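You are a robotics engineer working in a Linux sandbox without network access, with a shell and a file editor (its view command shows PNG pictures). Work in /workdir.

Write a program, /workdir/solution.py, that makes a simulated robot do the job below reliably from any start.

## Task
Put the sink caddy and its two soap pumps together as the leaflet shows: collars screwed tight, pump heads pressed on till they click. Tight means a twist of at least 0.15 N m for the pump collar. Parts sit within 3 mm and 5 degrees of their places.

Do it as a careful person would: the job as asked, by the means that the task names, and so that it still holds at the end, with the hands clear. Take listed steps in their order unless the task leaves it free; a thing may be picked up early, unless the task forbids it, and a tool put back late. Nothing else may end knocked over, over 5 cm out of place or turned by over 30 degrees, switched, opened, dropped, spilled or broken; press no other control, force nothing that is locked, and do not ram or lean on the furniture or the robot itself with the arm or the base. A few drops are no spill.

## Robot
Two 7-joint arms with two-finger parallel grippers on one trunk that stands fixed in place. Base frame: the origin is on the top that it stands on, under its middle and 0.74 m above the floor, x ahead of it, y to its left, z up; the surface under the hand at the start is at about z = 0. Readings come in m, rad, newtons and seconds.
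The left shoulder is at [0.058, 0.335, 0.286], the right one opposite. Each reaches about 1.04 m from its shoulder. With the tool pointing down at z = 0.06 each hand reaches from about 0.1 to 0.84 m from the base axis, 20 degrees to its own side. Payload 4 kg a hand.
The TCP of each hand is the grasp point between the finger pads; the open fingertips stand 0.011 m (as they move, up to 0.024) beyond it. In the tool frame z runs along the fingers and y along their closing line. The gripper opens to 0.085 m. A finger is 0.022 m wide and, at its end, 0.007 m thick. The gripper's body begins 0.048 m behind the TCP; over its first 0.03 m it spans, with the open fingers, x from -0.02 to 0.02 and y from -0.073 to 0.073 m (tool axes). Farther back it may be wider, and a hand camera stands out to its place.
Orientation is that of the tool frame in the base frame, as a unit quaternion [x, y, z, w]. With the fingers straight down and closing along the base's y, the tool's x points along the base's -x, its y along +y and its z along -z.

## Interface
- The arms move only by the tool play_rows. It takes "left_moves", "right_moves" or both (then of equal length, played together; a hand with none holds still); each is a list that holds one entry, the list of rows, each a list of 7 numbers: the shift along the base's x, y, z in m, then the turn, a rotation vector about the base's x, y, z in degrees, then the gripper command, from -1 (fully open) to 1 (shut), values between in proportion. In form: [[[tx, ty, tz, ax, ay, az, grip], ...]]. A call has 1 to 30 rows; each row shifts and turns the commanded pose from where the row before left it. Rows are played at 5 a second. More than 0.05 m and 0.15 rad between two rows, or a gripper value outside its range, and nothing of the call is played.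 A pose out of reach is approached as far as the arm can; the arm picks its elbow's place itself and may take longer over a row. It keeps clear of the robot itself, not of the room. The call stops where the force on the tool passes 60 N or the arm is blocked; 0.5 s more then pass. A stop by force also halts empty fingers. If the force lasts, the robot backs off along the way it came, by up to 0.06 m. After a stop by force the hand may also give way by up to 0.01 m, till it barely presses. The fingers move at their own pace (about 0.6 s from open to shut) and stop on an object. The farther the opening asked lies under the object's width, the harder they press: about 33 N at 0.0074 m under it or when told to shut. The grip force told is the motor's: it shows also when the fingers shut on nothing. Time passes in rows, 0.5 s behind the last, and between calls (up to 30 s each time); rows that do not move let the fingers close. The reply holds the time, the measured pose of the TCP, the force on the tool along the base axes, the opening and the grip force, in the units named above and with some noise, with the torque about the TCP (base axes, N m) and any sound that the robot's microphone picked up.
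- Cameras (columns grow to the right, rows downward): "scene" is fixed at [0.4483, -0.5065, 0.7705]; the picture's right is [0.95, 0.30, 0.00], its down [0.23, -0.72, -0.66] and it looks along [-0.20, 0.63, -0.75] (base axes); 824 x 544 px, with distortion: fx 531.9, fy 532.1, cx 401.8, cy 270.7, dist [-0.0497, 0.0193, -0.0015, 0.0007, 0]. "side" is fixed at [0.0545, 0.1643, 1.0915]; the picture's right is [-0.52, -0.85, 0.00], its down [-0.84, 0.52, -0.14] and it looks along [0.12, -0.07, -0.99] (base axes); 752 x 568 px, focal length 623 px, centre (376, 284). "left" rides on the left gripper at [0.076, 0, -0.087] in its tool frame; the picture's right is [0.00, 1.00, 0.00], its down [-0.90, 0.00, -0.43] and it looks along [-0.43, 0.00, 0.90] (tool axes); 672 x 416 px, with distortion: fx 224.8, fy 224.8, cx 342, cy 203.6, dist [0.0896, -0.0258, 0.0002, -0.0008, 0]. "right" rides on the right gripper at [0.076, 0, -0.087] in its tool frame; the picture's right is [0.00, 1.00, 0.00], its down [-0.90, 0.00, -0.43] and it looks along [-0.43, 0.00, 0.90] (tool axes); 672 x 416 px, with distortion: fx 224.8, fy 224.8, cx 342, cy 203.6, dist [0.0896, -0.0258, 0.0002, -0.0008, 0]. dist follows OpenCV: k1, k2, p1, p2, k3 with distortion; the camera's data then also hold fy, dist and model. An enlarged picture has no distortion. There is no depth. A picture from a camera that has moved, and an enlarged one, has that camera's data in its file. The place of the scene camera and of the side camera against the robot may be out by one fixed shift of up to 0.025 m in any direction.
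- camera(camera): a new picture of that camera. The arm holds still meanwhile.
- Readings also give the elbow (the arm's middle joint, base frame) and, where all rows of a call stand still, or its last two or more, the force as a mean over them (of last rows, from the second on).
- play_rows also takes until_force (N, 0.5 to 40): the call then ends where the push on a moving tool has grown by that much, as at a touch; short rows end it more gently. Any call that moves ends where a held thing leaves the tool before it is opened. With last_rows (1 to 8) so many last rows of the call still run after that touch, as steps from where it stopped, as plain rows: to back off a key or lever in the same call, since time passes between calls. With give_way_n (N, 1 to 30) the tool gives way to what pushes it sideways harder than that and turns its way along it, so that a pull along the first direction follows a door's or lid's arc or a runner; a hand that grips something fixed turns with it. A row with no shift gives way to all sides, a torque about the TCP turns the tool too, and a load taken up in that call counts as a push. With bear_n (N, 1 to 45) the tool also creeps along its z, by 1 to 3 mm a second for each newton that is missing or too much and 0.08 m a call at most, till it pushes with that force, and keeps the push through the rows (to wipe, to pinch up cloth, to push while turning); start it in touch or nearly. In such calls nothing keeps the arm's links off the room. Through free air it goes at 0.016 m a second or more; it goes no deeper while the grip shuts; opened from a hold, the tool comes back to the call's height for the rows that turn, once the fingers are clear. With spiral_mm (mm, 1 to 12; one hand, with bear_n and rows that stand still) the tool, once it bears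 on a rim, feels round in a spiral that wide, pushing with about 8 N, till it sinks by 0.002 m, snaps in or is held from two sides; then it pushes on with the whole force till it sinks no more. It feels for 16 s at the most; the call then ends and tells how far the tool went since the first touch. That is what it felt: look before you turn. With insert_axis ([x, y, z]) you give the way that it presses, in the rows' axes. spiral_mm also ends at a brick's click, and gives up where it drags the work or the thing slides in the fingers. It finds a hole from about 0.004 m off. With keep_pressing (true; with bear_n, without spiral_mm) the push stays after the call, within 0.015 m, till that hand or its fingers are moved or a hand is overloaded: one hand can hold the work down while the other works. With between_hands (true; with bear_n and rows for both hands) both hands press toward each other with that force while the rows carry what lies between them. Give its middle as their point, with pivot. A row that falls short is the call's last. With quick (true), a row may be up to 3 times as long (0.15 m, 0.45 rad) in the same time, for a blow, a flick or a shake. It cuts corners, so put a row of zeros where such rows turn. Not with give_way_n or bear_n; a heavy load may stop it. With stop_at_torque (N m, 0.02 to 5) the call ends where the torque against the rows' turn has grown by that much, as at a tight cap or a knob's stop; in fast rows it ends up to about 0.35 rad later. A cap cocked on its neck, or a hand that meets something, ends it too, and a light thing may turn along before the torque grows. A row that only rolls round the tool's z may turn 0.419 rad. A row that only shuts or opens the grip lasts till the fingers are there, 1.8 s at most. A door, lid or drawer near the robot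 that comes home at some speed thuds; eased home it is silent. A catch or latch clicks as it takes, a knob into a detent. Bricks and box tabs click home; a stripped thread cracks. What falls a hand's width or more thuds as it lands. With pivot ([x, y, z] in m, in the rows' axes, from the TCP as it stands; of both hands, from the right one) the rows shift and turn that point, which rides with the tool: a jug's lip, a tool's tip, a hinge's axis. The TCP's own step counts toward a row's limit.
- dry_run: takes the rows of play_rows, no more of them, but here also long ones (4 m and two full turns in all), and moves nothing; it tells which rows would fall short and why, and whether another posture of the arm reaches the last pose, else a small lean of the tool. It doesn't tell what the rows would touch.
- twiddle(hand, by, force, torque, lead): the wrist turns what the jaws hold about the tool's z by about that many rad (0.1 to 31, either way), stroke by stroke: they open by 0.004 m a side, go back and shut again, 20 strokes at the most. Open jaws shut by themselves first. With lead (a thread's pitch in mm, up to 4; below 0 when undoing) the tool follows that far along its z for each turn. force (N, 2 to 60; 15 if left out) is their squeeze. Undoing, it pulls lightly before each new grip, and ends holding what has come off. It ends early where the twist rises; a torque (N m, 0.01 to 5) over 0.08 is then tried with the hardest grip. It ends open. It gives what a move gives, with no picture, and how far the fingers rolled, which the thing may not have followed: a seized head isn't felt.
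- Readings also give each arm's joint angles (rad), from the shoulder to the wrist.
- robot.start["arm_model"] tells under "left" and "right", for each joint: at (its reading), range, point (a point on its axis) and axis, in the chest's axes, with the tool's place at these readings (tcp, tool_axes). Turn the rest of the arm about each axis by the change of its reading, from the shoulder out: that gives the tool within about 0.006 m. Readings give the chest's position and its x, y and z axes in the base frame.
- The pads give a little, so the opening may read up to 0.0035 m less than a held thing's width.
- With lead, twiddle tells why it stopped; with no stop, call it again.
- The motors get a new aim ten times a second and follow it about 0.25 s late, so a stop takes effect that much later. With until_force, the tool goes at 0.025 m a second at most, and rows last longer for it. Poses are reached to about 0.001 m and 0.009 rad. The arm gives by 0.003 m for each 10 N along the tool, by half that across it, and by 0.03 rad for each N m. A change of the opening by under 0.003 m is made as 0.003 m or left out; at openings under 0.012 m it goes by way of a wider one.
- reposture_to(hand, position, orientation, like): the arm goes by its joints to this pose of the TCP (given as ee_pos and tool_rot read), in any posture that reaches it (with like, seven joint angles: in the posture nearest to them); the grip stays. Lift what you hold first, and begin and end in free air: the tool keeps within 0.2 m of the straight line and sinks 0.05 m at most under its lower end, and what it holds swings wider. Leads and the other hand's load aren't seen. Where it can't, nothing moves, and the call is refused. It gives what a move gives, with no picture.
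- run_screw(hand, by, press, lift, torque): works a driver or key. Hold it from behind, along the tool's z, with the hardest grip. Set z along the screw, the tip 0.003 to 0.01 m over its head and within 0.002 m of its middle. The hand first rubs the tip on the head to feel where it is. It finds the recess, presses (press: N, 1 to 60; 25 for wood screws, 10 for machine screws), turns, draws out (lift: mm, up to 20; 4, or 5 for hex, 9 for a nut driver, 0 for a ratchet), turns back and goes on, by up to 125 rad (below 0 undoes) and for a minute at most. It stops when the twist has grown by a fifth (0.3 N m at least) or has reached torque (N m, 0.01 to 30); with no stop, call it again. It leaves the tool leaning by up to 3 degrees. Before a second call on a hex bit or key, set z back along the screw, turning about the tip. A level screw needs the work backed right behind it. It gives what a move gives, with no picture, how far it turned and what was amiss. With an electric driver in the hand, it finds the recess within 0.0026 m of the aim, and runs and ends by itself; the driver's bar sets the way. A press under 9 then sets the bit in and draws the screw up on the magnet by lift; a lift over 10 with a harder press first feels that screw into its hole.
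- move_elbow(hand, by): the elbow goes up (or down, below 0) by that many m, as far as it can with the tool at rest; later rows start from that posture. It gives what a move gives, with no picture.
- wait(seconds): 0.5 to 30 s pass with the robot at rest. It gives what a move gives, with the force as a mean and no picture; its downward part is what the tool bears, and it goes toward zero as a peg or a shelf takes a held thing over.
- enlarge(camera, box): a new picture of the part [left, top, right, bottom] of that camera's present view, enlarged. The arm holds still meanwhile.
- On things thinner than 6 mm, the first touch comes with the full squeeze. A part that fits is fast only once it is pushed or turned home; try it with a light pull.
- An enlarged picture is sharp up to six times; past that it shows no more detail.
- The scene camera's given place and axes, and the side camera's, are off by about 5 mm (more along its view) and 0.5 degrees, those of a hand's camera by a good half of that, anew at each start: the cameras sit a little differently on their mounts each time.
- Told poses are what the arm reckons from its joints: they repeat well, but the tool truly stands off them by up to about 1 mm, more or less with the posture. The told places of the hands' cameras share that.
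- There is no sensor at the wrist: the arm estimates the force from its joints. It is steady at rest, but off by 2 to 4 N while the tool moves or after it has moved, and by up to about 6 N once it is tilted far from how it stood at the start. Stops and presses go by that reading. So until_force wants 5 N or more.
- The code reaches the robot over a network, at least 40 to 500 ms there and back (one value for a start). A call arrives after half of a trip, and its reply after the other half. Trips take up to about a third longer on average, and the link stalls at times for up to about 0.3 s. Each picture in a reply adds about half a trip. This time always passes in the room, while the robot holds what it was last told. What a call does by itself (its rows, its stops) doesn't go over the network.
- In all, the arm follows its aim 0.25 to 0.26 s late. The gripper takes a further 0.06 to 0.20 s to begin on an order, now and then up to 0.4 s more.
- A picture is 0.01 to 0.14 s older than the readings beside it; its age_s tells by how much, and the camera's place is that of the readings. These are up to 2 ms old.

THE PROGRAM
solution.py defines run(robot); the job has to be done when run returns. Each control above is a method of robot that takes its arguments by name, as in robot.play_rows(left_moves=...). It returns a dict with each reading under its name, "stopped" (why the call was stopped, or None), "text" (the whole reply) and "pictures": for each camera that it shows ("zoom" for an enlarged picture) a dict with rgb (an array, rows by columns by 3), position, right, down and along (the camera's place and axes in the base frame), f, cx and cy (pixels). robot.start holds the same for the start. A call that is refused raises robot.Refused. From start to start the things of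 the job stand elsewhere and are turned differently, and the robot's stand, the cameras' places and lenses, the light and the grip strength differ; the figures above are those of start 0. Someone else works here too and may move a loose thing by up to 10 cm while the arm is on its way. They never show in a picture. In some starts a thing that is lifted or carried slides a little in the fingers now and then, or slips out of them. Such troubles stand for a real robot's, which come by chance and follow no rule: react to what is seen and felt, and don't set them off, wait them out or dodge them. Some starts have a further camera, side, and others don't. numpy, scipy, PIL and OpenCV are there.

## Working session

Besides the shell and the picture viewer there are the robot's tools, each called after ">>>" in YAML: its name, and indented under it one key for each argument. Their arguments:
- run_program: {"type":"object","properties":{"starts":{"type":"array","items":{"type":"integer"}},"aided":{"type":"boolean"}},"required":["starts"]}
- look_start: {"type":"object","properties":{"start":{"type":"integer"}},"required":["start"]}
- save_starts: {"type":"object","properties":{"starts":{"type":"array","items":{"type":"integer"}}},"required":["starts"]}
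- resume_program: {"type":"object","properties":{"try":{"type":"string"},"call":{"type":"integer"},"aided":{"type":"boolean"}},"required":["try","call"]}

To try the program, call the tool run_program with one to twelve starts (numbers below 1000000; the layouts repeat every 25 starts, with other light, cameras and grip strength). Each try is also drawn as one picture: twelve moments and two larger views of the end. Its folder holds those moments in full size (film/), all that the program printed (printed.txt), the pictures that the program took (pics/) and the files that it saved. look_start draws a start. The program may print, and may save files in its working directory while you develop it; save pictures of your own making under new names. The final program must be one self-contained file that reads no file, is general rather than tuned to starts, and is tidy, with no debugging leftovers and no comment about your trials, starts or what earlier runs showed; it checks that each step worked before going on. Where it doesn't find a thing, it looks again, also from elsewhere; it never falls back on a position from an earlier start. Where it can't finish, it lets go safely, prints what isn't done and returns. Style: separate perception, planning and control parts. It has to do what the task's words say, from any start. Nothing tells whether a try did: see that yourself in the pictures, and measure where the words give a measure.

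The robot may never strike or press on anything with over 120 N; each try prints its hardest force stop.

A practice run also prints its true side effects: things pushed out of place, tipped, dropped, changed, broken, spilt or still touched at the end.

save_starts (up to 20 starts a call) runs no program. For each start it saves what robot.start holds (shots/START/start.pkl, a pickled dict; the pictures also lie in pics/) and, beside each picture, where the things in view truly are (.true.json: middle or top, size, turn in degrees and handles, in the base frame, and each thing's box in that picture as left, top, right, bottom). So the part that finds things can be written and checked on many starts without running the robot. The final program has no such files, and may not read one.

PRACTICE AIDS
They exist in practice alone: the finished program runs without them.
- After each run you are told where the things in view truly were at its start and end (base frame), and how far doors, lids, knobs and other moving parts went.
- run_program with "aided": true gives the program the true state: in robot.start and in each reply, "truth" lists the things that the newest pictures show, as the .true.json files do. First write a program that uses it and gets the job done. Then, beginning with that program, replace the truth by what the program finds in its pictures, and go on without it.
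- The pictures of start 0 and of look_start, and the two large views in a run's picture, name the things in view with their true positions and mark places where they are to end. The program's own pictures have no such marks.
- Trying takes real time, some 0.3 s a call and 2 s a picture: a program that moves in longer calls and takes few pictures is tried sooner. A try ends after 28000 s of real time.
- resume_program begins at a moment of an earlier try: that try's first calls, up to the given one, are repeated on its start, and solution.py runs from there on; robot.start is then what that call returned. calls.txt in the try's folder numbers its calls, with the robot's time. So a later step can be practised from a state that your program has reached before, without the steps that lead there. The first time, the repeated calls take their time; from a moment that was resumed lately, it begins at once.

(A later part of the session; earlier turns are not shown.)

```bash
cd /workdir; cat src/60_planning.py src/62_leaflet.py
```

```text
# ======================================================================================
# Planning: grasps, clearance and paths
# ======================================================================================

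TRAVEL_HEIGHT = 0.135
TRAVEL_GAP = 0.02
FINGER_PLAY = 0.014
RELEASE_PLAY = 0.007
PITCHES = np.radians([0, 15, -15, 30, -30, 45, -45, 60, -60, 75, -75, 90, -90, 105, -105, 120, -120, 135, -135])


class Trouble(Exception):
    """Something did not go as planned."""


def pad_centre(shape):
    """The point of the tool frame about which the pads hold a part."""
    return UP * (fingertip(shape.width) - 0.008)


def grasp(shape, hold, pitch, side):
    """The tool's pose, in a part's frame, whose fingers reach down to the height `hold`."""
    axes = tool_axes(side, pitch)
    return Pose(UP * (hold + 0.008 * abs(math.cos(pitch)) + 0.011 * abs(math.sin(pitch))) - axes @ pad_centre(shape), axes)


@functools.cache
def grasps_of(shape):
    """Rows of (tool pose, cost, family); grasps of one family cannot be told apart once the part is held."""
    sides = np.radians([0, 15, -15, 30, -30, 180, 165, -165, 150, -150]) if shape is HEAD else shape.turns()
    return [(grasp(shape, hold, pitch, side), 0.3 * rank + (shape is HEAD) * 2 * abs(math.sin(side)),
             (hold, pitch, side * (shape is HEAD)))
            for rank, hold in enumerate(shape.holds) for pitch in PITCHES for side in sides]


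class Berth:
    """Where a part is to be left: its pose there, and how far it slides straight down into it."""

    def __init__(self, shape, pose, depth=0.01):
        self.shape, self.pose, self.depth = shape, pose, depth


class Dock:
    """Where one hand takes or leaves a part: the part's pose there, how it sits in the hand, and the way out.

    The way leads straight up by `depth` and then along `out`, until the part has come up by `rise`.
    """

    def __init__(self, arm, shape, pose, in_hand, depth, cost=0.0, family=None):
        self.arm, self.shape, self.pose, self.in_hand = arm, shape, pose, in_hand
        self.depth, self.cost, self.family, self.out = depth, cost, family, UP
        self.tool = pose @ in_hand.inverse()
        self.rise = max(TRAVEL_HEIGHT - pose.p[2] - (shape.corners @ pose.R[2]).min(), depth + 0.05)

    def above(self, height):
        return self.tool.shifted(UP * min(height, self.depth) + self.out * max(height - self.depth, 0))

    @property
    def hover(self):
        return self.above(self.rise)

    def follow(self, pose):
        """Keeps the open hand's aim on a part that is found a little off."""
        change, centre = pose @ self.pose.inverse(), pad_centre(self.shape)
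        axes = turn(UP, change.yaw) @ self.tool.R
        self.pose, self.tool = pose, Pose(change.apply(self.tool.apply(centre)) - axes @ centre, axes)

    def reseat(self, pose, in_hand):
        """Aims the held part anew at a pose, or at the turn of it that looks the same and is nearest."""
        twist = (pose.inverse() @ self.tool @ in_hand).yaw
        left_over = wrap(twist, 2 * math.pi / self.shape.repeats) if self.shape.repeats else 0.0
        self.pose, self.in_hand = pose.spun(twist - left_over), in_hand
        self.tool = self.pose @ in_hand.inverse()


class Planner:
    """Finds grasps, places and paths that keep clear of everything known."""

    def __init__(self, world, arms):
        self.world, self.arms = world, arms
        self.random = np.random.default_rng(0)
        self.refused = []
        self.visited = {arm.side: [] for arm in arms}
        self.working = None
        self.aside = {}

    # ---- clearance ----

    @staticmethod
    def body(arm, q, opening, load=None, tool=None):
        """Centres, radii and least gaps of the balls that cover hand, load and links at these joint angles."""
        p, R, joints, _ = arm.kinematics.forward(q)
        if tool:
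            p, R = tool.p[None], tool.R[None]
        balls = hand_balls(opening)
        if load is not None:
            balls = np.r_[balls, np.c_[load, np.zeros(len(load)), np.full(len(load), 0.001)]]
        links = [joints[:, 1] + s * (joints[:, 3] - joints[:, 1]) for s in (0.45, 0.6, 0.75, 0.9)]
        links += [joints[:, 3] + s * (joints[:, 5] - joints[:, 3]) for s in np.linspace(0, 1, 7)]
        centres = np.concatenate([p[:, None] + balls[:, :3] @ R.transpose(0, 2, 1), np.stack(links, 1)], 1)
        return (centres, np.r_[balls[:, 3], np.full(len(links), LINK_RADIUS + 0.008)],
                np.r_[balls[:, 4], np.full(len(links), 0.012)])

    def other(self, arm):
        return self.arms[1 - self.arms.index(arm)]

    def gaps(self, arm, q, opening, load=None, ignore=(), other_arm=False):
        """Each ball's room to spare toward the obstacles, and its height over the table.

        The other arm counts where it is now if `other_arm` is set, and else where it stands aside."""
        centres, radii, least = self.body(arm, q, opening, load)
        distance, other = self.world.distance(centres, ignore), self.other(arm)
        joints = other.joints if other_arm else self.aside.get(other.side)
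        if joints is not None:
            balls, sizes, _ = self.body(other, joints[None], other.opening)
            big = sizes > 0.011
            apart = spatial.distance.cdist(centres.reshape(-1, 3), balls[0, big]) - sizes[big] - 0.02
            distance = np.minimum(distance, apart.min(1).reshape(distance.shape))
        return distance - radii - least, centres[..., 2] - radii - least

    def strain(self, arm, poses, opening, load=None, ignore=(), other_arm=False):
        """How awkward each pose is for this arm; infinite where it cannot be taken."""
        p, R = np.array([pose.p for pose in poses]), np.array([pose.R for pose in poses])
        cost = np.full(len(poses), np.inf)
        q, room = arm.kinematics.inverse(p, R)
        reached = np.flatnonzero(room > 0.04)
        for rows in np.array_split(reached, 1 + len(reached) // 400) if len(reached) else ():
            gap, height = self.gaps(arm, q[rows], opening, load, ignore, other_arm)
            near = np.exp(-np.maximum(gap, 0) / 0.006)
            crowding = 0.03 * near.sum(1) + 0.4 * near[:, :FINGERTIP_BALLS].max(1) + 2 * near[:, FINGERTIP_BALLS:].max(1)
            posture = 2 * np.exp(-room[rows] / 0.15) + 0.6 * np.exp(-(q[rows, 1] / 0.15) ** 2)
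            cost[rows] = np.where((gap.min(1) > 0) & (height.min(1) > -0.002), crowding + posture, np.inf)
        for side, pose in self.refused:
            if side == arm.side:
                cost += (np.linalg.norm(p - pose.p, axis=1) < 0.05) * (1 + 3 * (np.sum(R * pose.R, (1, 2)) > 2.8))
        return cost

    def refuse(self, arm, pose):
        """Makes a pose that did not work out, and those like it, a poorer choice."""
        self.refused.append((arm.side, pose))

    # ---- taking and leaving parts ----

    def rate(self, docks, play, ignore):
        """Those of one arm's docks that it can reach and draw out of, cheapest first."""
        docks = [dock for dock in docks if abs(dock.tool.R[2, 1]) < 0.2 and dock.tool.R[2, 2] < 0.05]
        if not docks:
            return []
        arm, shape = docks[0].arm, docks[0].shape
        opening = min(shape.width + play, WIDEST_OPENING)

        def passing(docks, share, weight):
            poses = [dock.above(dock.rise * share) for dock in docks]
            for dock, cost in zip(docks, self.strain(arm, poses, opening, ignore=ignore) if docks else ()):
                dock.cost += weight * cost
            return [dock for dock in docks if np.isfinite(dock.cost)]

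        docks = passing(docks, 0, 1)
        for dock in list(docks):
            tilt = math.acos(min(1, -dock.tool.R[2, 2]))
            dock.cost += tilt * (1.2 if dock.tool.R[2, 0] > 0 else 1.6)
            if 0.2 < tilt < 1.25:
                docks.append(copy.copy(dock))
                docks[-1].out, docks[-1].cost = dock.tool.R[:, 2] / dock.tool.R[2, 2], dock.cost + 1
        for share in (1, 0.7, 0.45, 0.25, 0.1):
            docks = passing(docks, share, 0.2)
        return sorted((dock for dock in docks if dock.out is UP or self.carries_clear(dock, ignore)), key=lambda d: d.cost)

    def carries_clear(self, dock, ignore):
        corners = dock.in_hand.apply(dock.shape.corners)
        swept = [dock.above(height).apply(corners) for height in np.linspace(dock.depth + 0.01, dock.rise, 8)]
        return self.world.distance(np.array(swept), ignore).min() > 0.003

    def picks(self, part):
        """The docks at which either arm can take a part, cheapest first."""
        return sorted((dock for arm in self.arms for dock in self.picks_by(arm, part)), key=lambda dock: dock.cost)

    def picks_by(self, arm, part):
        shape, depth = part.shape, 0.01
        while part.carrier and part.carrier.distance(part.corners + UP * depth).min() < 0.004:
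            depth += 0.005
        tips = hand_balls(shape.width)[:FINGERTIP_BALLS]
        docks = []
        for tool, cost, family in grasps_of(shape):
            tool = part.pose @ tool
            if abs(tool.R[2, 1]) < 0.1 and tool.R[2, 2] < 0.05:
                tool = tool.raised(max(0.0, 0.0015 - (tool.apply(tips[:, :3])[:, 2] - tips[:, 3]).min()))
                cost += 0.3 * (arm is not self.working) + 0.05 * np.abs(tool.R - arm.pose.R).sum()
                docks.append(Dock(arm, shape, part.pose, tool.inverse() @ part.pose, depth, cost, family))
        return self.rate(docks, FINGER_PLAY, (part,))

    def puts(self, arm, in_hand, berth, ignore=()):
        """The docks at which this arm can leave a part that it holds like this, cheapest first."""
        docks = [Dock(arm, berth.shape, berth.pose.spun(angle), in_hand, berth.depth) for angle in berth.shape.turns()]
        for dock in docks:
            dock.cost = 0.05 * np.abs(dock.tool.R - arm.pose.R).sum()
        return self.rate(docks, RELEASE_PLAY, ignore)

    def best_pick(self, part, berth, picks=None):
        """The cheapest pick after which the same hand can leave the part in the berth, and the cost of both."""
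        best, least, tried = None, np.inf, set()
        for pick in picks or self.picks(part):
            if pick.cost < least and (pick.arm, pick.family) not in tried:
                tried.add((pick.arm, pick.family))
                puts = self.puts(pick.arm, pick.in_hand, berth, (part,))
                if puts and pick.cost + puts[0].cost < least:
                    best, least = pick, pick.cost + puts[0].cost
        return best, least

    def free_spots(self, near, radius, ignore=()):
        """Points of the bare table with this much room around them; open ones near a point come first."""
        room = self.world.room
        spots = room.ground[::3, ::3][(grown(room.hull, -8) & grown(room.bare, 4))[::3, ::3]]
        gap = np.minimum(self.world.distance(spots + UP * 0.015, ignore), self.world.distance(spots + UP * 0.1, ignore))
        cost = np.where(gap > radius, np.linalg.norm((spots - near)[:, :2], axis=1) - 4 * gap, np.inf)
        while cost.min() < np.inf:
            spot = spots[cost.argmin()]
            cost[np.linalg.norm(spots - spot, axis=1) < 0.07] = np.inf
            yield spot

    def resting_places(self, shape, near, ignore=()):
        """Berths on the bare table: upright ones for a part that can stand, and lying ones for one that can lie."""
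        rests = [rest for rest in shape.rests if rest.R[2, 2] > -0.9]
        for spot in itertools.islice(self.free_spots(near, min(shape.extent + 0.02, 0.07), ignore), 14):
            for rest in rests:
                for yaw in [0.0] if rest.R[2, 2] > 0.99 and shape.repeats in (0, 4) else np.arange(6) * math.pi / 3:
                    pose = upright(spot, yaw) @ rest
                    if self.world.distance(pose.apply(shape.corners), ignore).min() > 0.012:
                        yield Berth(shape, pose)

    def detour(self, part, berth, picks):
        """One of the picks, and a place on the table from where the part can be taken anew and brought to its berth."""
        options = []
        for stop in self.resting_places(part.shape, (part.pose.p + berth.pose.p) / 2, (part,)) if picks else ():
            pick, cost = self.best_pick(part, stop, picks)
            if pick:
                self.world.lose(part)
                onward = self.best_pick(Part(part.shape, stop.pose), berth)[1]
                self.world.move(part, part.pose)
                options.append((cost + min(onward, 20 - 5 * stop.pose.R[2, 2]), pick, stop))
                if sum(option[0] < 10 for option in options) >= 3:
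                    break
        return min(options, key=lambda option: option[0])[1:] if options else (None, None)

    def stroke(self, arm, collar, opening):
        """The dock at which this arm begins its longest free clockwise turn of a collar, and that turn's angle."""
        bearing = math.atan2(*(collar.pose.p - arm.kinematics.shoulder)[1::-1])
        step = math.radians(10)
        tools = [upright(collar.pose.p) @ grasp(COLLAR, 0.004, 0.0, bearing - k * step) for k in range(-15, 16)]
        cost = sum(self.strain(arm, [tool.raised(h) for tool in tools], opening, ignore=(collar,)) for h in (0, 0.04, 0.08))
        runs = [(count * step - 0.5 * cost[first:first + count + 1].mean(), first, count)
                for first in range(len(tools)) for count in range(5, 18) if first + count < len(tools)]
        merit, first, count = max(runs)
        return Dock(arm, COLLAR, collar.pose, tools[first].inverse() @ collar.pose, 0.025, 3 - merit), count * step

    # ---- paths ----

    def glide(self, a, b):
        """Joint angles at short steps from a to b."""
        return np.linspace(a, b, 3 + int(np.abs(b - a) @ [50, 50, 25, 35, 15, 15, 8]))

    def way_points(self, arm, goal):
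        """Poses worth passing through on the way to a goal: near both ends, drawn in, and anywhere between."""
        post = arm.kinematics.shoulder * [1, 1, 0]
        poses, bearings = [], []
        for end in (arm.pose, goal):
            bearings.append(math.atan2(*(end.p - post)[1::-1]))
            poses += [end.raised(height) for height in (0.04, 0.08, 0.14, 0.22)]
            poses += [end.shifted(-end.R[:, 2] * back) for back in (0.05, 0.12)]
            poses += [Pose(post + heading(bearings[-1]) * reach + UP * 0.3, axes)
                      for reach in (0.19, 0.23) for axes in (end.R, tool_axes(end.yaw))]
            for shift, spin in self.random.normal(size=(30, 2, 3)) * [[0.07, 0.07, 0.04], [0.15, 0.15, 0.6]]:
                poses.append(Pose(end.p + shift + UP * 0.04, Rotation.from_rotvec(spin).as_matrix() @ end.R))
        for _ in range(200):
            bearing = self.random.uniform(min(bearings) - 0.5, max(bearings) + 0.5)
            p = post + heading(bearing) * (0.15 + 0.44 * self.random.random() ** 1.5)
            axes = tool_axes(bearing + self.random.uniform(-2.6, 2.6))
            poses.append(Pose(p + UP * self.random.uniform(0.2, 0.48), axes))
        return poses + self.visited[arm.side][-30:]

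    @staticmethod
    def shortest_way(nodes, linked):
        """Indices that lead from the first node to the second over near neighbours that are `linked`, or None."""
        lengths = spatial.distance.cdist(*[nodes * [0.4, 0.5, 0.2, 0.35, 0.2, 0.2, 0.1]] * 2) + 0.01
        near = lengths.argsort(1).argsort(1) < np.r_[50, 50, np.full(len(nodes) - 2, 14)][:, None]
        lengths *= near | near.T
        for _ in range(600):
            _, before = csgraph.dijkstra(lengths, indices=0, return_predecessors=True)
            way = [1]
            while way[0] > 0:
                way.insert(0, before[way[0]])
            if way[0] < 0:
                return None
            broken = [(i, j) for i, j in zip(way, way[1:]) if not linked(i, j)]
            if not broken:
                return way
            for i, j in broken:
                lengths[i, j] = lengths[j, i] = 0
        return None

    def route(self, arm, goal):
        """Joint angles of the corners of a free path to the goal, or None."""
        last, room = arm.kinematics.solve(goal)
        nodes = np.array([arm.joints, last])

        def margins(q):
            gap, height = self.gaps(arm, q, arm.opening, arm.load, other_arm=True)
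            return gap.min(1), height.min(1)

        end_gaps, end_heights = margins(nodes)
        if room <= 0 or end_gaps[1] < -0.003:
            return None

        def free(q):
            gap, height = margins(q)
            away = spatial.distance.cdist(arm.kinematics.forward(q)[0], [arm.pose.p, goal.p])
            return ((gap > np.minimum((end_gaps - 0.003 + 0.08 * away).min(1), TRAVEL_GAP))
                    & (height > np.minimum((end_heights + 0.3 * away).min(1), TRAVEL_HEIGHT) - 0.012))

        @functools.cache
        def linked(i, j):
            return free(self.glide(nodes[i], nodes[j])).all()

        way = [0, 1]
        if not linked(0, 1):
            poses = self.way_points(arm, goal)
            q, room = arm.kinematics.inverse(np.array([w.p for w in poses]), np.array([w.R for w in poses]))
            q = q[(room > 0.06) & (np.abs(q[:, 1]) > 0.06)]
            nodes = np.r_[nodes, q[free(q)]]
            way = self.shortest_way(nodes, linked)
            if way is None:
                return None
        corners = [0]
        while corners[-1] != 1:
            corners.append(next(j for j in reversed(way) if linked(corners[-1], j)))
        self.visited[arm.side] += [Pose(*pose) for pose in zip(*arm.kinematics.forward(nodes[corners[:-1]])[:2])]
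        return list(nodes[corners])

    def parking(self, arm):
        """Poses, best first, where an idle arm stands aside on its own side."""
        shoulder = arm.kinematics.shoulder
        outward = math.copysign(1, shoulder[1])
        options = [(bearing, reach, side) for bearing in np.radians([75, 90, 60, 110, 130, 45, 150, 25, 0])
                   for reach in (0.46, 0.4, 0.33, 0.2) for side in (0, -1.5, 1.5)]
        poses = [Pose(shoulder * [1, 1, 0] + heading(outward * b) * r + UP * 0.36, tool_axes(outward * b + s))
                 for b, r, s in options]
        cost = self.strain(arm, poses, WIDEST_OPENING, arm.load) + [abs(b - 1.3) - 4 * r + 0.1 * abs(s) for b, r, s in options]
        cost += 6 * self.world.room.off_table(np.array([pose.p for pose in poses]))
        best = [poses[i] for i in np.argsort(cost)[:6] if np.isfinite(cost[i])]
        if best:
            self.aside[arm.side] = arm.kinematics.solve(best[0])[0]
        return best


# ======================================================================================
# Planning: the leaflet and where to build it
# ======================================================================================

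SCREWING_OPENING = 0.05


def kit():
    """All that belongs to the job, the larger things first; where any of it is, is not known yet."""
    stand = Part(STAND)
    riders = [Part(shape, carrier=stand) for shape, _ in STAND_SEATS]
    for rider, (_, seat) in zip(riders, STAND_SEATS):
        rider.pose = seat
    loose = (AMBER_BOTTLE, GREEN_BOTTLE, BRUSH, CUP, HEAD, HEAD, COLLAR, COLLAR, SPRING, SPRING)
    return [Part(CADDY), stand, *riders, *map(Part, loose)]


class Step:
    """A part that goes `depth` down into or over the top of its `guide`, an earlier step's part, `along` the
    guide's length. Once let go, or screwed down, it `sinks` some more."""

    def __init__(self, shape, guide=None, depth=0.0, along=0.0, sinks=0.0):
        self.shape, self.guide, self.depth, self.along, self.sinks = shape, guide, depth, along, sinks
        self.part, self.done = None, False

    @property
    def below(self):
        """The steps that this one stands on, from the caddy up."""
        return [*self.guide.below, self.guide] if self.guide else []

    @property
    def name(self):
        bottle = [step.shape.name for step in self.below if step.along]
        return " for the ".join([self.shape.name, *bottle])

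    @property
    def seat(self):
        """The pose at which the part is let go. The spouts point to the caddy's front."""
        guide, yaw = self.guide.part, self.below[0].part.pose.yaw
        if self.shape is HEAD:
            yaw += wrap(self.below[1].part.pose.yaw - yaw, math.pi / 2) / 2 - math.pi / 2
        return upright(guide.pose.apply([self.along, 0, guide.shape.height]) - UP * self.depth, yaw)

    @property
    def berth(self):
        return Berth(self.shape, self.seat, self.depth + 0.008)

    @property
    def carrier(self):
        return self.below[1].part if self.shape is COLLAR else self.guide.part

    @property
    def home(self):
        """The pose at which the part ends."""
        return self.seat.raised(-self.sinks)

    def holds(self, part):
        """Whether a part sits in the seat, though it may still have to be screwed or pressed down."""
        offset = part.middle - self.home.apply(self.shape.middle)
        return math.hypot(*offset[:2]) < 0.006 and offset[2] < (0.016 if self.shape in (COLLAR, HEAD) else 0.004)

    @property
    def is_home(self):
        askew = self.shape is HEAD and abs(wrap(self.part.pose.yaw - self.home.yaw)) > math.radians(2.5)
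        return self.part.middle[2] - self.home.apply(self.shape.middle)[2] < 0.004 and not askew


def leaflet(caddy):
    """The steps in the leaflet's order: amber on the left, green on the right, seen from the front."""
    base = Step(CADDY)
    base.part = caddy
    bottles = [Step(AMBER_BOTTLE, base, 0.028, along=-POCKET), Step(GREEN_BOTTLE, base, 0.028, along=POCKET)]
    barrels = [Step(BARREL, bottle, 0.094) for bottle in bottles]
    springs = [Step(SPRING, barrel, 0.011, sinks=0.032) for barrel in barrels]
    plungers = [Step(PLUNGER, barrel, 0.017) for barrel in barrels]
    collars = [Step(COLLAR, plunger, 0.053, sinks=0.01) for plunger in plungers]
    heads = [Step(HEAD, plunger, 0.014) for plunger in plungers]
    cup = Step(CUP, base, 0.014, sinks=0.014)
    return [*bottles, *barrels, *springs, *plungers, *collars, *heads, cup, Step(BRUSH, cup, 0.046)]


class Site:
    """Judges places for the caddy by how well the arms could do every step there."""

    GOOD = 3.0

    def __init__(self, planner):
        self.planner, self.arms, self.world = planner, planner.arms, planner.world
        self.caddy, = self.world.of_shape(CADDY)

    def rehearsal(self, pose, bystanders):
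        """Each step for a caddy at this pose, with a planner for a world in which the steps before it are done."""
        caddy = Part(CADDY, pose)
        planner = Planner(World(self.world.shoulders, self.world.room, [caddy, *bystanders]), self.arms)
        planner.aside = self.planner.aside
        for step in leaflet(caddy):
            yield step, planner
            step.part = Part(step.shape, step.home)
            planner.world.parts.append(step.part)

    def cost(self, pose):
        """The cost of the most awkward step, with a share of that of all steps."""
        costs = [0.0]
        for step, planner in self.rehearsal(pose, self.world.of_shape(STAND)):
            if step.along:
                collar = Part(COLLAR, pose @ Pose((step.along, 0, 0.109)))
                costs.append(min(planner.stroke(arm, collar, SCREWING_OPENING)[0].cost for arm in self.arms))
            if max(costs) == np.inf:
                break
            costs.append(np.inf)
            for pitch in PITCHES[:5]:
                holds = [grasp(step.shape, step.shape.holds[0], pitch, side).inverse()
                         for side in (0, math.pi)[:1 + (step.shape is HEAD)]]
                if costs[-1] > 0.8 + 1.2 * abs(pitch):
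                    puts = [dock for arm in self.arms for hold in holds for dock in planner.puts(arm, hold, step.berth)]
                    costs[-1] = min([costs[-1], *(dock.cost for dock in puts)])
        return max(costs) + 0.2 * np.mean(costs)

    def clearances(self):
        """Moves (part, pick, berth) for loose parts that no hand could take any more once it is their turn."""
        bystanders = [part for part in self.world.parts if part is not self.caddy]
        for step, planner in self.rehearsal(self.caddy.pose, bystanders):
            for part in self.world.of_shape(step.shape):
                if not part.carrier and self.caddy.distance(part.middle) < 0.3 and not planner.picks(part):
                    pick, stop = planner.detour(part, step.berth, self.planner.picks(part))
                    if pick:
                        yield part, pick, stop

    def as_it_stands(self):
        """The cost of building where the caddy is, and its pose with the better of its long sides as the front."""
        return min(((self.cost(pose), pose) for pose in (self.caddy.pose, self.caddy.pose.spun(math.pi))), key=lambda x: x[0])

    def open_places(self):
        """Free poses for the caddy, the more promising first: roomy, well within reach and not far away."""
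        room = self.world.room
        below = self.world.distance(room.ground + UP * 0.015, (self.caddy,)) * grown(room.hull, -3)
        above = np.minimum(room.distance(room.ground + UP * 0.21), self.world.robot_distance(room.ground + UP * 0.25))
        reach = np.min([np.abs(np.linalg.norm((room.ground - s)[..., :2], axis=-1) - 0.42) for s in self.world.shoulders], 0)
        ease = ramp(above, 0.06, 0.16) * ramp(reach, 0.22, 0.12)
        spots = room.ground[::2, ::2][below[::2, ::2] > 0.05]
        places = []
        for yaw in np.arange(12) * math.pi / 12:
            clearance = room.at(below, spots[:, None] + upright(0 * UP, yaw).apply(CADDY.corners)).min(1)
            merit = (room.at(ease, spots + POCKET * heading(yaw)) * room.at(ease, spots - POCKET * heading(yaw))
                     + 12 * np.minimum(clearance, 0.045) - 0.4 * np.linalg.norm(spots - self.caddy.pose.p, axis=1))
            places.append(np.c_[spots, np.full(len(spots), yaw), merit][clearance > 0.015])
        places = np.concatenate(places)
        while len(places):
            best = places[places[:, 4].argmax()]
            yield upright(best[:3], best[3])
            places = places[np.linalg.norm(places[:, :3] - best[:3], axis=1) + 0.1 * np.abs(wrap(places[:, 3] - best[3], math.pi)) > 0.05]

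    def elsewhere(self, limit):
        """A pick and a free berth for the caddy that costs less than the limit, or (None, None)."""
        picks = self.planner.picks(self.caddy)
        best = (None, None)
        for pose in itertools.islice(self.open_places(), 20 * bool(picks)):
            berth = Berth(CADDY, pose)
            pick, _ = self.planner.best_pick(self.caddy, berth, picks)
            cost = min(self.cost(pose.spun(a)) for a in (0, math.pi)) if pick else np.inf
            if cost < limit:
                best, limit = (pick, berth), cost
            if limit < self.GOOD:
                break
        return best
```

```bash
cd /workdir; cat src/10_geometry.py src/70_control.py src/30_world.py
```

```text
# ======================================================================================
# Geometry
# ======================================================================================

UP = np.array([0.0, 0.0, 1.0])
FINGERS_DOWN = np.diag([-1.0, 1.0, -1.0])


def turn(axis, angle):
    """Rotation matrices about one axis by one angle or by an array of angles."""
    return Rotation.from_rotvec(np.multiply.outer(angle, np.asarray(axis, float))).as_matrix()


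def heading(angle):
    return np.array([math.cos(angle), math.sin(angle), 0.0])


def wrap(angle, period=2 * math.pi):
    return (angle + period / 2) % period - period / 2


def unit(v):
    return v / np.maximum(np.linalg.norm(v, axis=-1, keepdims=True), 1e-12)


class Pose:
    """A rigid transform: rotation matrix R and position p."""

    def __init__(self, p=(0.0, 0.0, 0.0), R=None):
        self.p = np.array(p, float)
        self.R = np.eye(3) if R is None else np.array(R, float)

    def __matmul__(self, other):
        return Pose(self.p + self.R @ other.p, self.R @ other.R)

    def inverse(self):
        return Pose(-self.R.T @ self.p, self.R.T)

    def apply(self, points):
        return np.asarray(points, float) @ self.R.T + self.p

    def shifted(self, shift):
        return Pose(self.p + shift, self.R)

    def raised(self, height):
        return self.shifted(UP * height)

    def spun(self, angle):
        """Turned about its own z axis."""
        return Pose(self.p, self.R @ turn(UP, angle))

    def step_to(self, other):
        """The shift and the rotation vector that lead to the other pose."""
        return other.p - self.p, Rotation.from_matrix(other.R @ self.R.T).as_rotvec()

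    @property
    def yaw(self):
        return math.atan2(self.R[1, 0] - self.R[0, 1], self.R[0, 0] + self.R[1, 1])

    @property
    def lean(self):
        return math.acos(np.clip(self.R[2, 2], -1, 1))


def upright(p, yaw=0.0):
    return Pose(p, turn(UP, yaw))


def tool_axes(camera_side, pitch=0.0):
    """Fingers down with the camera toward `camera_side`; a pitch over 0 leans the wrist that way."""
    return turn(UP, camera_side + math.pi) @ FINGERS_DOWN @ turn([0, 1, 0], -pitch)


# ======================================================================================
# Arm kinematics
# ======================================================================================

class Kinematics:
    """One arm, built from the robot's own description; works on batches of poses."""

    STRAIGHTEST_ELBOW = 0.3

    def __init__(self, start, side):
        model = start["arm_model"][side]
        chest = Pose(start["chest position"], np.array(start["chest axes"]).T)
        self.at = np.array(model["at"])
        self.limits = np.array(model["range"])
        self.points = chest.apply(model["point"])
        self.axes = unit(np.array(model["axis"]) @ chest.R.T)
        self.tcp = Pose(start[side + "_ee_pos"], Rotation.from_quat(start[side + "_tool_rot"]).as_matrix())
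        self.shoulder = np.array([*self.points[0, :2], self.points[1, 2]])
        self.upper = np.linalg.norm(self.points[3] - self.points[1])
        self.fore = np.linalg.norm(self.points[5] - self.points[3])
        self.hand = np.linalg.norm(self.tcp.p - self.points[5])
        self.rest = self.forward(np.array([[0, 0.5, 0, 1.3, 0, math.pi - 1.8, 0]]))

    def forward(self, q):
        """Tool positions, tool axes, joint points and joint axes for rows of joint angles."""
        R, p = np.tile(np.eye(3), (len(q), 1, 1)), np.zeros((len(q), 3))
        points, axes = [], []
        for j in range(7):
            points.append(p + R @ self.points[j])
            axes.append(R @ self.axes[j])
            R = R @ turn(self.axes[j], q[:, j] - self.at[j])
            p = points[-1] - R @ self.points[j]
        return p + R @ self.tcp.p, R @ self.tcp.R, np.stack(points, 1), np.stack(axes, 1)

    def _guess(self, p, R):
        """Joint angles of an arm without offsets whose elbow stands straight up."""
        _, rest_R, rest_points, rest_axes = (x[0] for x in self.rest)
        reach = p - R[:, :, 2] * self.hand - self.shoulder
        span = np.clip(np.linalg.norm(reach, axis=1), self.upper - self.fore + 0.02, self.upper + self.fore - 0.004)
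        q = np.zeros((len(p), 7))
        ahead = rest_points[5] - self.shoulder
        azimuth = np.arctan2(reach[:, 1], reach[:, 0]) - math.atan2(ahead[1], ahead[0])
        q[:, 0] = wrap(azimuth * rest_axes[0, 2])
        q[:, 3] = np.arccos((span ** 2 - self.upper ** 2 - self.fore ** 2) / (2 * self.upper * self.fore))
        q[:, 1] = (np.arctan2(np.hypot(reach[:, 0], reach[:, 1]), reach[:, 2])
                   - np.arctan2(self.fore * np.sin(q[:, 3]), self.upper + self.fore * np.cos(q[:, 3])))
        _, straight, _, axes = self.forward(q)
        frame = np.stack([np.cross(axes[:, 5], axes[:, 4]), axes[:, 5], axes[:, 4]], 2)
        M = frame.transpose(0, 2, 1) @ R @ straight.transpose(0, 2, 1) @ frame
        q[:, 4] = np.arctan2(M[:, 1, 2], M[:, 0, 2])
        q[:, 5] = np.arccos(np.clip(M[:, 2, 2], -1, 1))
        q[:, 6] = np.arctan2(M[:, 2, 1], -M[:, 2, 0]) * np.sign(np.sum(axes[:, 4] * axes[:, 6], 1))
        return q

    def _approach(self, q, p, R, free):
        """Moves the free joints by the least step toward these tool poses; gives the error before it."""
        at, axes_now, points, axes = self.forward(q)
        error = np.c_[p - at, Rotation.from_matrix(R @ axes_now.transpose(0, 2, 1)).as_rotvec()]
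        J = np.concatenate([np.cross(axes, at[:, None] - points), axes], 2)[:, free]
        step = np.linalg.solve(J @ J.transpose(0, 2, 1) + 1e-5 * np.eye(len(free)), J @ error[..., None])
        q[:, free] += np.clip(step[..., 0], -0.3, 0.3)
        return np.linalg.norm(error, axis=1)

    def inverse(self, p, R):
        """Elbow-up joint angles for tool poses, and their room to the joint limits (under 0: no reach)."""
        q = self._guess(p, R)
        for _ in range(5):
            error = self._approach(q, p, R, [0, 1, 3, 4, 5, 6])
        q = wrap(q)
        room = np.minimum(q - self.limits[:, 0], self.limits[:, 1] - q)
        room[:, 3] = np.minimum(room[:, 3], q[:, 3] - self.STRAIGHTEST_ELBOW)
        return q, np.where(error < 0.002, room.min(1), -1.0)

    def drift(self, path):
        """How far the joints would stray from a path of joint angles if only the tool were led along it."""
        q, strayed = path[:1].copy(), 0.0
        for wanted, p, R in zip(path, *self.forward(path)[:2]):
            self._approach(q, p[None], R[None], list(range(7)))
            strayed = np.abs(q[0] - wanted).max()
        return strayed

    def solve(self, pose):
        q, room = self.inverse(pose.p[None], pose.R[None])
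        return q[0], room[0]


# ======================================================================================
# Control: one arm
# ======================================================================================

class OutOfReach(Trouble):
    """The arm did not get to where it was sent."""


class Slipped(Trouble):
    """The held part left the fingers."""


class Arm:
    """Drives one arm and keeps track of its readings and of what it holds."""

    def __init__(self, robot, side):
        self.robot, self.side = robot, side
        self.kinematics = Kinematics(robot.start, side)
        self.held = self.in_hand = None
        self.squeeze, self.sounds = -1.0, ""
        self.read(robot.start)

    def read(self, reply):
        reading = {key[len(self.side) + 1:]: value for key, value in reply.items() if key.startswith(self.side)}
        self.pose = Pose(reading["ee_pos"], Rotation.from_quat(reading["tool_rot"]).as_matrix())
        self.joints, self.opening = np.array(reading["joint angles"]), reading["gripper_width"]
        self.sounds += "".join(line for line in reply["text"].splitlines() if line.startswith("heard"))
        if self.held and self.opening < self.held.shape.width - 0.005:
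            name = self.let_go().shape.name
            raise Slipped(f"the {name} slipped out of the {self.side} hand")
        return reply

    @property
    def carried(self):
        """The pose of the held part."""
        return self.pose @ self.in_hand

    @property
    def load(self):
        """The corners of the held part in the tool frame."""
        return self.in_hand.apply(self.held.shape.corners) if self.held else None

    def let_go(self):
        """Notes that the part is no longer held, and where it was last."""
        part, self.held = self.held, None
        part.pose = self.carried
        return part

    def rows_through(self, poses, step):
        rows, last = [], self.pose
        for pose in poses:
            shift, spin = last.step_to(pose)
            count = max(1, math.ceil(max(np.linalg.norm(shift) / step, np.linalg.norm(spin) / min(0.14, 8 * step))))
            rows += [[*(shift / count).tolist(), *np.degrees(spin / count).tolist(), self.squeeze]] * count
            last = pose
        return rows

    def play(self, rows, **options):
        """Plays rows and tells why they did not get to their end, if they did not."""
        for first in range(0, len(rows), 30):
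            batch, aim = rows[first:first + 30], self.pose
            for row in batch:
                aim = Pose(aim.p + row[:3], Rotation.from_rotvec(row[3:6], degrees=True).as_matrix() @ aim.R)
            reply = self.read(self.robot.play_rows(**{self.side + "_moves": [batch]}, **options))
            shift, spin = self.pose.step_to(aim)
            if reply["stopped"] or np.linalg.norm(shift) > 0.006 or np.linalg.norm(spin) > 0.05:
                return reply["stopped"] or "it fell short of its aim"
        return None

    def move(self, *poses, step=0.03):
        """Straight moves through free air."""
        stopped = self.play(self.rows_through(poses, step))
        if stopped:
            raise OutOfReach(f"the {self.side} arm was stopped: {stopped}")

    def settle(self, goal):
        """A straight move that is then put right, to end exactly at the goal."""
        for _ in range(3):
            shift, spin = self.pose.step_to(goal)
            if np.linalg.norm(shift) > 0.0003 or np.linalg.norm(spin) > 0.004:
                self.move(goal, step=0.02)

    def follow(self, corners, goal):
        """Follows a path that is straight in the joints between its corners.

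        Rows lead only the tool, so a stretch on which the elbow would stray is gone by the joints."""
        ends = [a + (b - a) * (k + 1) / count for a, b in zip(corners, corners[1:])
                for count in [1 + int(abs(b[0] - a[0]) / 1.3)] for k in range(count)]
        for end in ends:
            path = np.linspace(self.joints, end, 40)
            p, R, _, _ = self.kinematics.forward(path)
            last = goal if end is ends[-1] else Pose(p[-1], R[-1])
            if self.kinematics.drift(path) < 0.35 or not self.reposture(last, end):
                spin = Rotation.from_matrix(R[1:] @ R[:-1].transpose(0, 2, 1)).magnitude()
                effort = np.r_[0, np.cumsum(np.maximum(np.linalg.norm(np.diff(p, axis=0), axis=1) / 0.04, spin / 0.13))]
                shares = np.interp(np.linspace(0, effort[-1], math.ceil(effort[-1]) + 2)[1:], effort, np.linspace(0, 1, 40))
                p, R, _, _ = self.kinematics.forward(path[0] + shares[:, None] * (end - path[0]))
                self.move(*(Pose(*pose) for pose in zip(p[:-1], R[:-1])), last, step=0.048)

    def reposture(self, goal, joints):
        """Goes to a pose by the joints; tells whether the robot took that on."""
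        try:
            reply = self.robot.reposture_to(hand=self.side, position=goal.p.tolist(), like=joints.tolist(),
                                            orientation=Rotation.from_matrix(goal.R).as_quat().tolist())
        except self.robot.Refused:
            return False
        if self.read(reply)["stopped"] or np.linalg.norm(self.pose.p - goal.p) > 0.012:
            raise OutOfReach(f"the {self.side} arm was stopped on its way: {reply['stopped']}")
        return True

    def feel(self, *poses, force=6.0, step=0.0025):
        """Moves until the tool touches something; tells whether it did."""
        return self.play(self.rows_through(poses, step), until_force=force) is not None

    def wiggle_in(self):
        """Bears down on a rim and feels round for the way in."""
        self.play([[0, 0, 0, 0, 0, 0, self.squeeze]] * 2, bear_n=8, spiral_mm=3, insert_axis=[0, 0, -1])

    def roll(self, angle):
        """Turns the hand about its own axis."""
        count = 1 + int(abs(angle) / 0.4)
        stopped = self.play([[0, 0, 0, *np.degrees(self.pose.R[:, 2] * angle / count).tolist(), self.squeeze]] * count)
        if stopped:
            raise OutOfReach(f"the {self.side} hand could not turn: {stopped}")

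    def twist(self, angle, torque, lead):
        """Turns what is between the fingers and ends open. Gives how far they rolled and why they stopped."""
        reply = self.read(self.robot.twiddle(hand=self.side, by=angle, force=15, torque=torque, lead=lead))
        self.squeeze = self.command_for(self.opening)
        return reply["fingers rolled"], reply["stopped"]

    @staticmethod
    def command_for(opening):
        return float(np.clip(1 - 2 * opening / WIDEST_OPENING, -1, 1))

    def set_opening(self, opening):
        if self.squeeze != self.command_for(opening):
            self.squeeze = self.command_for(opening)
            self.play([[0, 0, 0, 0, 0, 0, self.squeeze]])

    def rest(self, seconds):
        self.read(self.robot.wait(seconds=seconds))


# ======================================================================================
# What is known of the room
# ======================================================================================

class Part:
    """One thing, on the table or in its `carrier`. While it is not `known`, `pose` is where it last was."""

    def __init__(self, shape, pose=None, carrier=None):
        self.shape, self.carrier = shape, carrier
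        self.pose, self.known = pose or Pose(), pose is not None

    @property
    def middle(self):
        return self.pose.apply(self.shape.middle)

    @property
    def top(self):
        return self.pose.apply(UP * self.shape.height)

    @property
    def corners(self):
        return self.pose.apply(self.shape.corners)

    @property
    def carriers(self):
        """What it sits in, what that sits in, and so on down to the table."""
        return [self.carrier, *self.carrier.carriers] if self.carrier else []

    @property
    def exposed(self):
        """Its corners that stand out of its carriers."""
        corners = self.corners
        for carrier in self.carriers:
            corners = corners[carrier.distance(corners) > -0.001]
        return corners

    def distance(self, points):
        return self.shape.distance((points - self.pose.p) @ self.pose.R)


class World:
    """The parts, the robot's fixed body and a map of whatever else stands around."""

    def __init__(self, shoulders, room, parts=()):
        self.shoulders, self.room, self.parts = shoulders, room, list(parts)

    def of_shape(self, shape):
        return [part for part in self.parts if part.shape is shape]

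    @property
    def placed(self):
        return [part for part in self.parts if part.known]

    def family(self, part):
        """A part and all that it carries."""
        return [part, *(rider for rider in self.parts if part in rider.carriers)]

    def move(self, part, pose):
        """Notes that a part, with all that it carries, is at this pose."""
        change = pose @ part.pose.inverse()
        for member in self.family(part):
            member.pose, member.known = change @ member.pose, True

    def lose(self, part):
        for member in self.family(part):
            member.known = False

    def detach(self, part):
        """Notes that a part has left its carrier for an unknown place."""
        part.carrier = None
        self.lose(part)

    def with_riders(self, part):
        """The shape of a part together with all that it carries."""
        members = [(member.shape, part.pose.inverse() @ member.pose) for member in self.family(part)]
        return Group(members, repeats=1) if len(members) > 1 else part.shape

    def robot_distance(self, points):
        distances = [TRUNK.distance(points), rod_distance(points, *MAST[:2]) - MAST[2]]
        for shoulder in self.shoulders:
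            distances.append(rod_distance(points, shoulder * [1, 1, 0], shoulder) - LINK_RADIUS)
            distances.append(np.linalg.norm(points - shoulder, axis=-1) - 0.075)
        return np.minimum.reduce(distances)

    def part_distance(self, points, ignore=(), within=0.1):
        """Distance to the nearest part; exact where it is under `within`."""
        nearest = np.full(points.shape[:-1], within)
        low = np.flatnonzero(points[..., 2] < 0.2 + within)
        flat, near_table = nearest.reshape(-1), points.reshape(-1, 3)[low]
        for part in self.placed:
            if part in ignore:
                continue
            offset = near_table - part.middle
            close = np.einsum("ij,ij->i", offset, offset) < (part.shape.extent + within) ** 2
            flat[low[close]] = np.minimum(flat[low[close]], part.distance(near_table[close]))
        return nearest

    def distance(self, points, ignore=()):
        """Distance to the nearest obstacle other than the table, less a margin for what is known roughly."""
        return np.minimum.reduce([self.part_distance(points, ignore), self.robot_distance(points) - 0.006,
                                  self.room.distance(points) - 0.004])
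```

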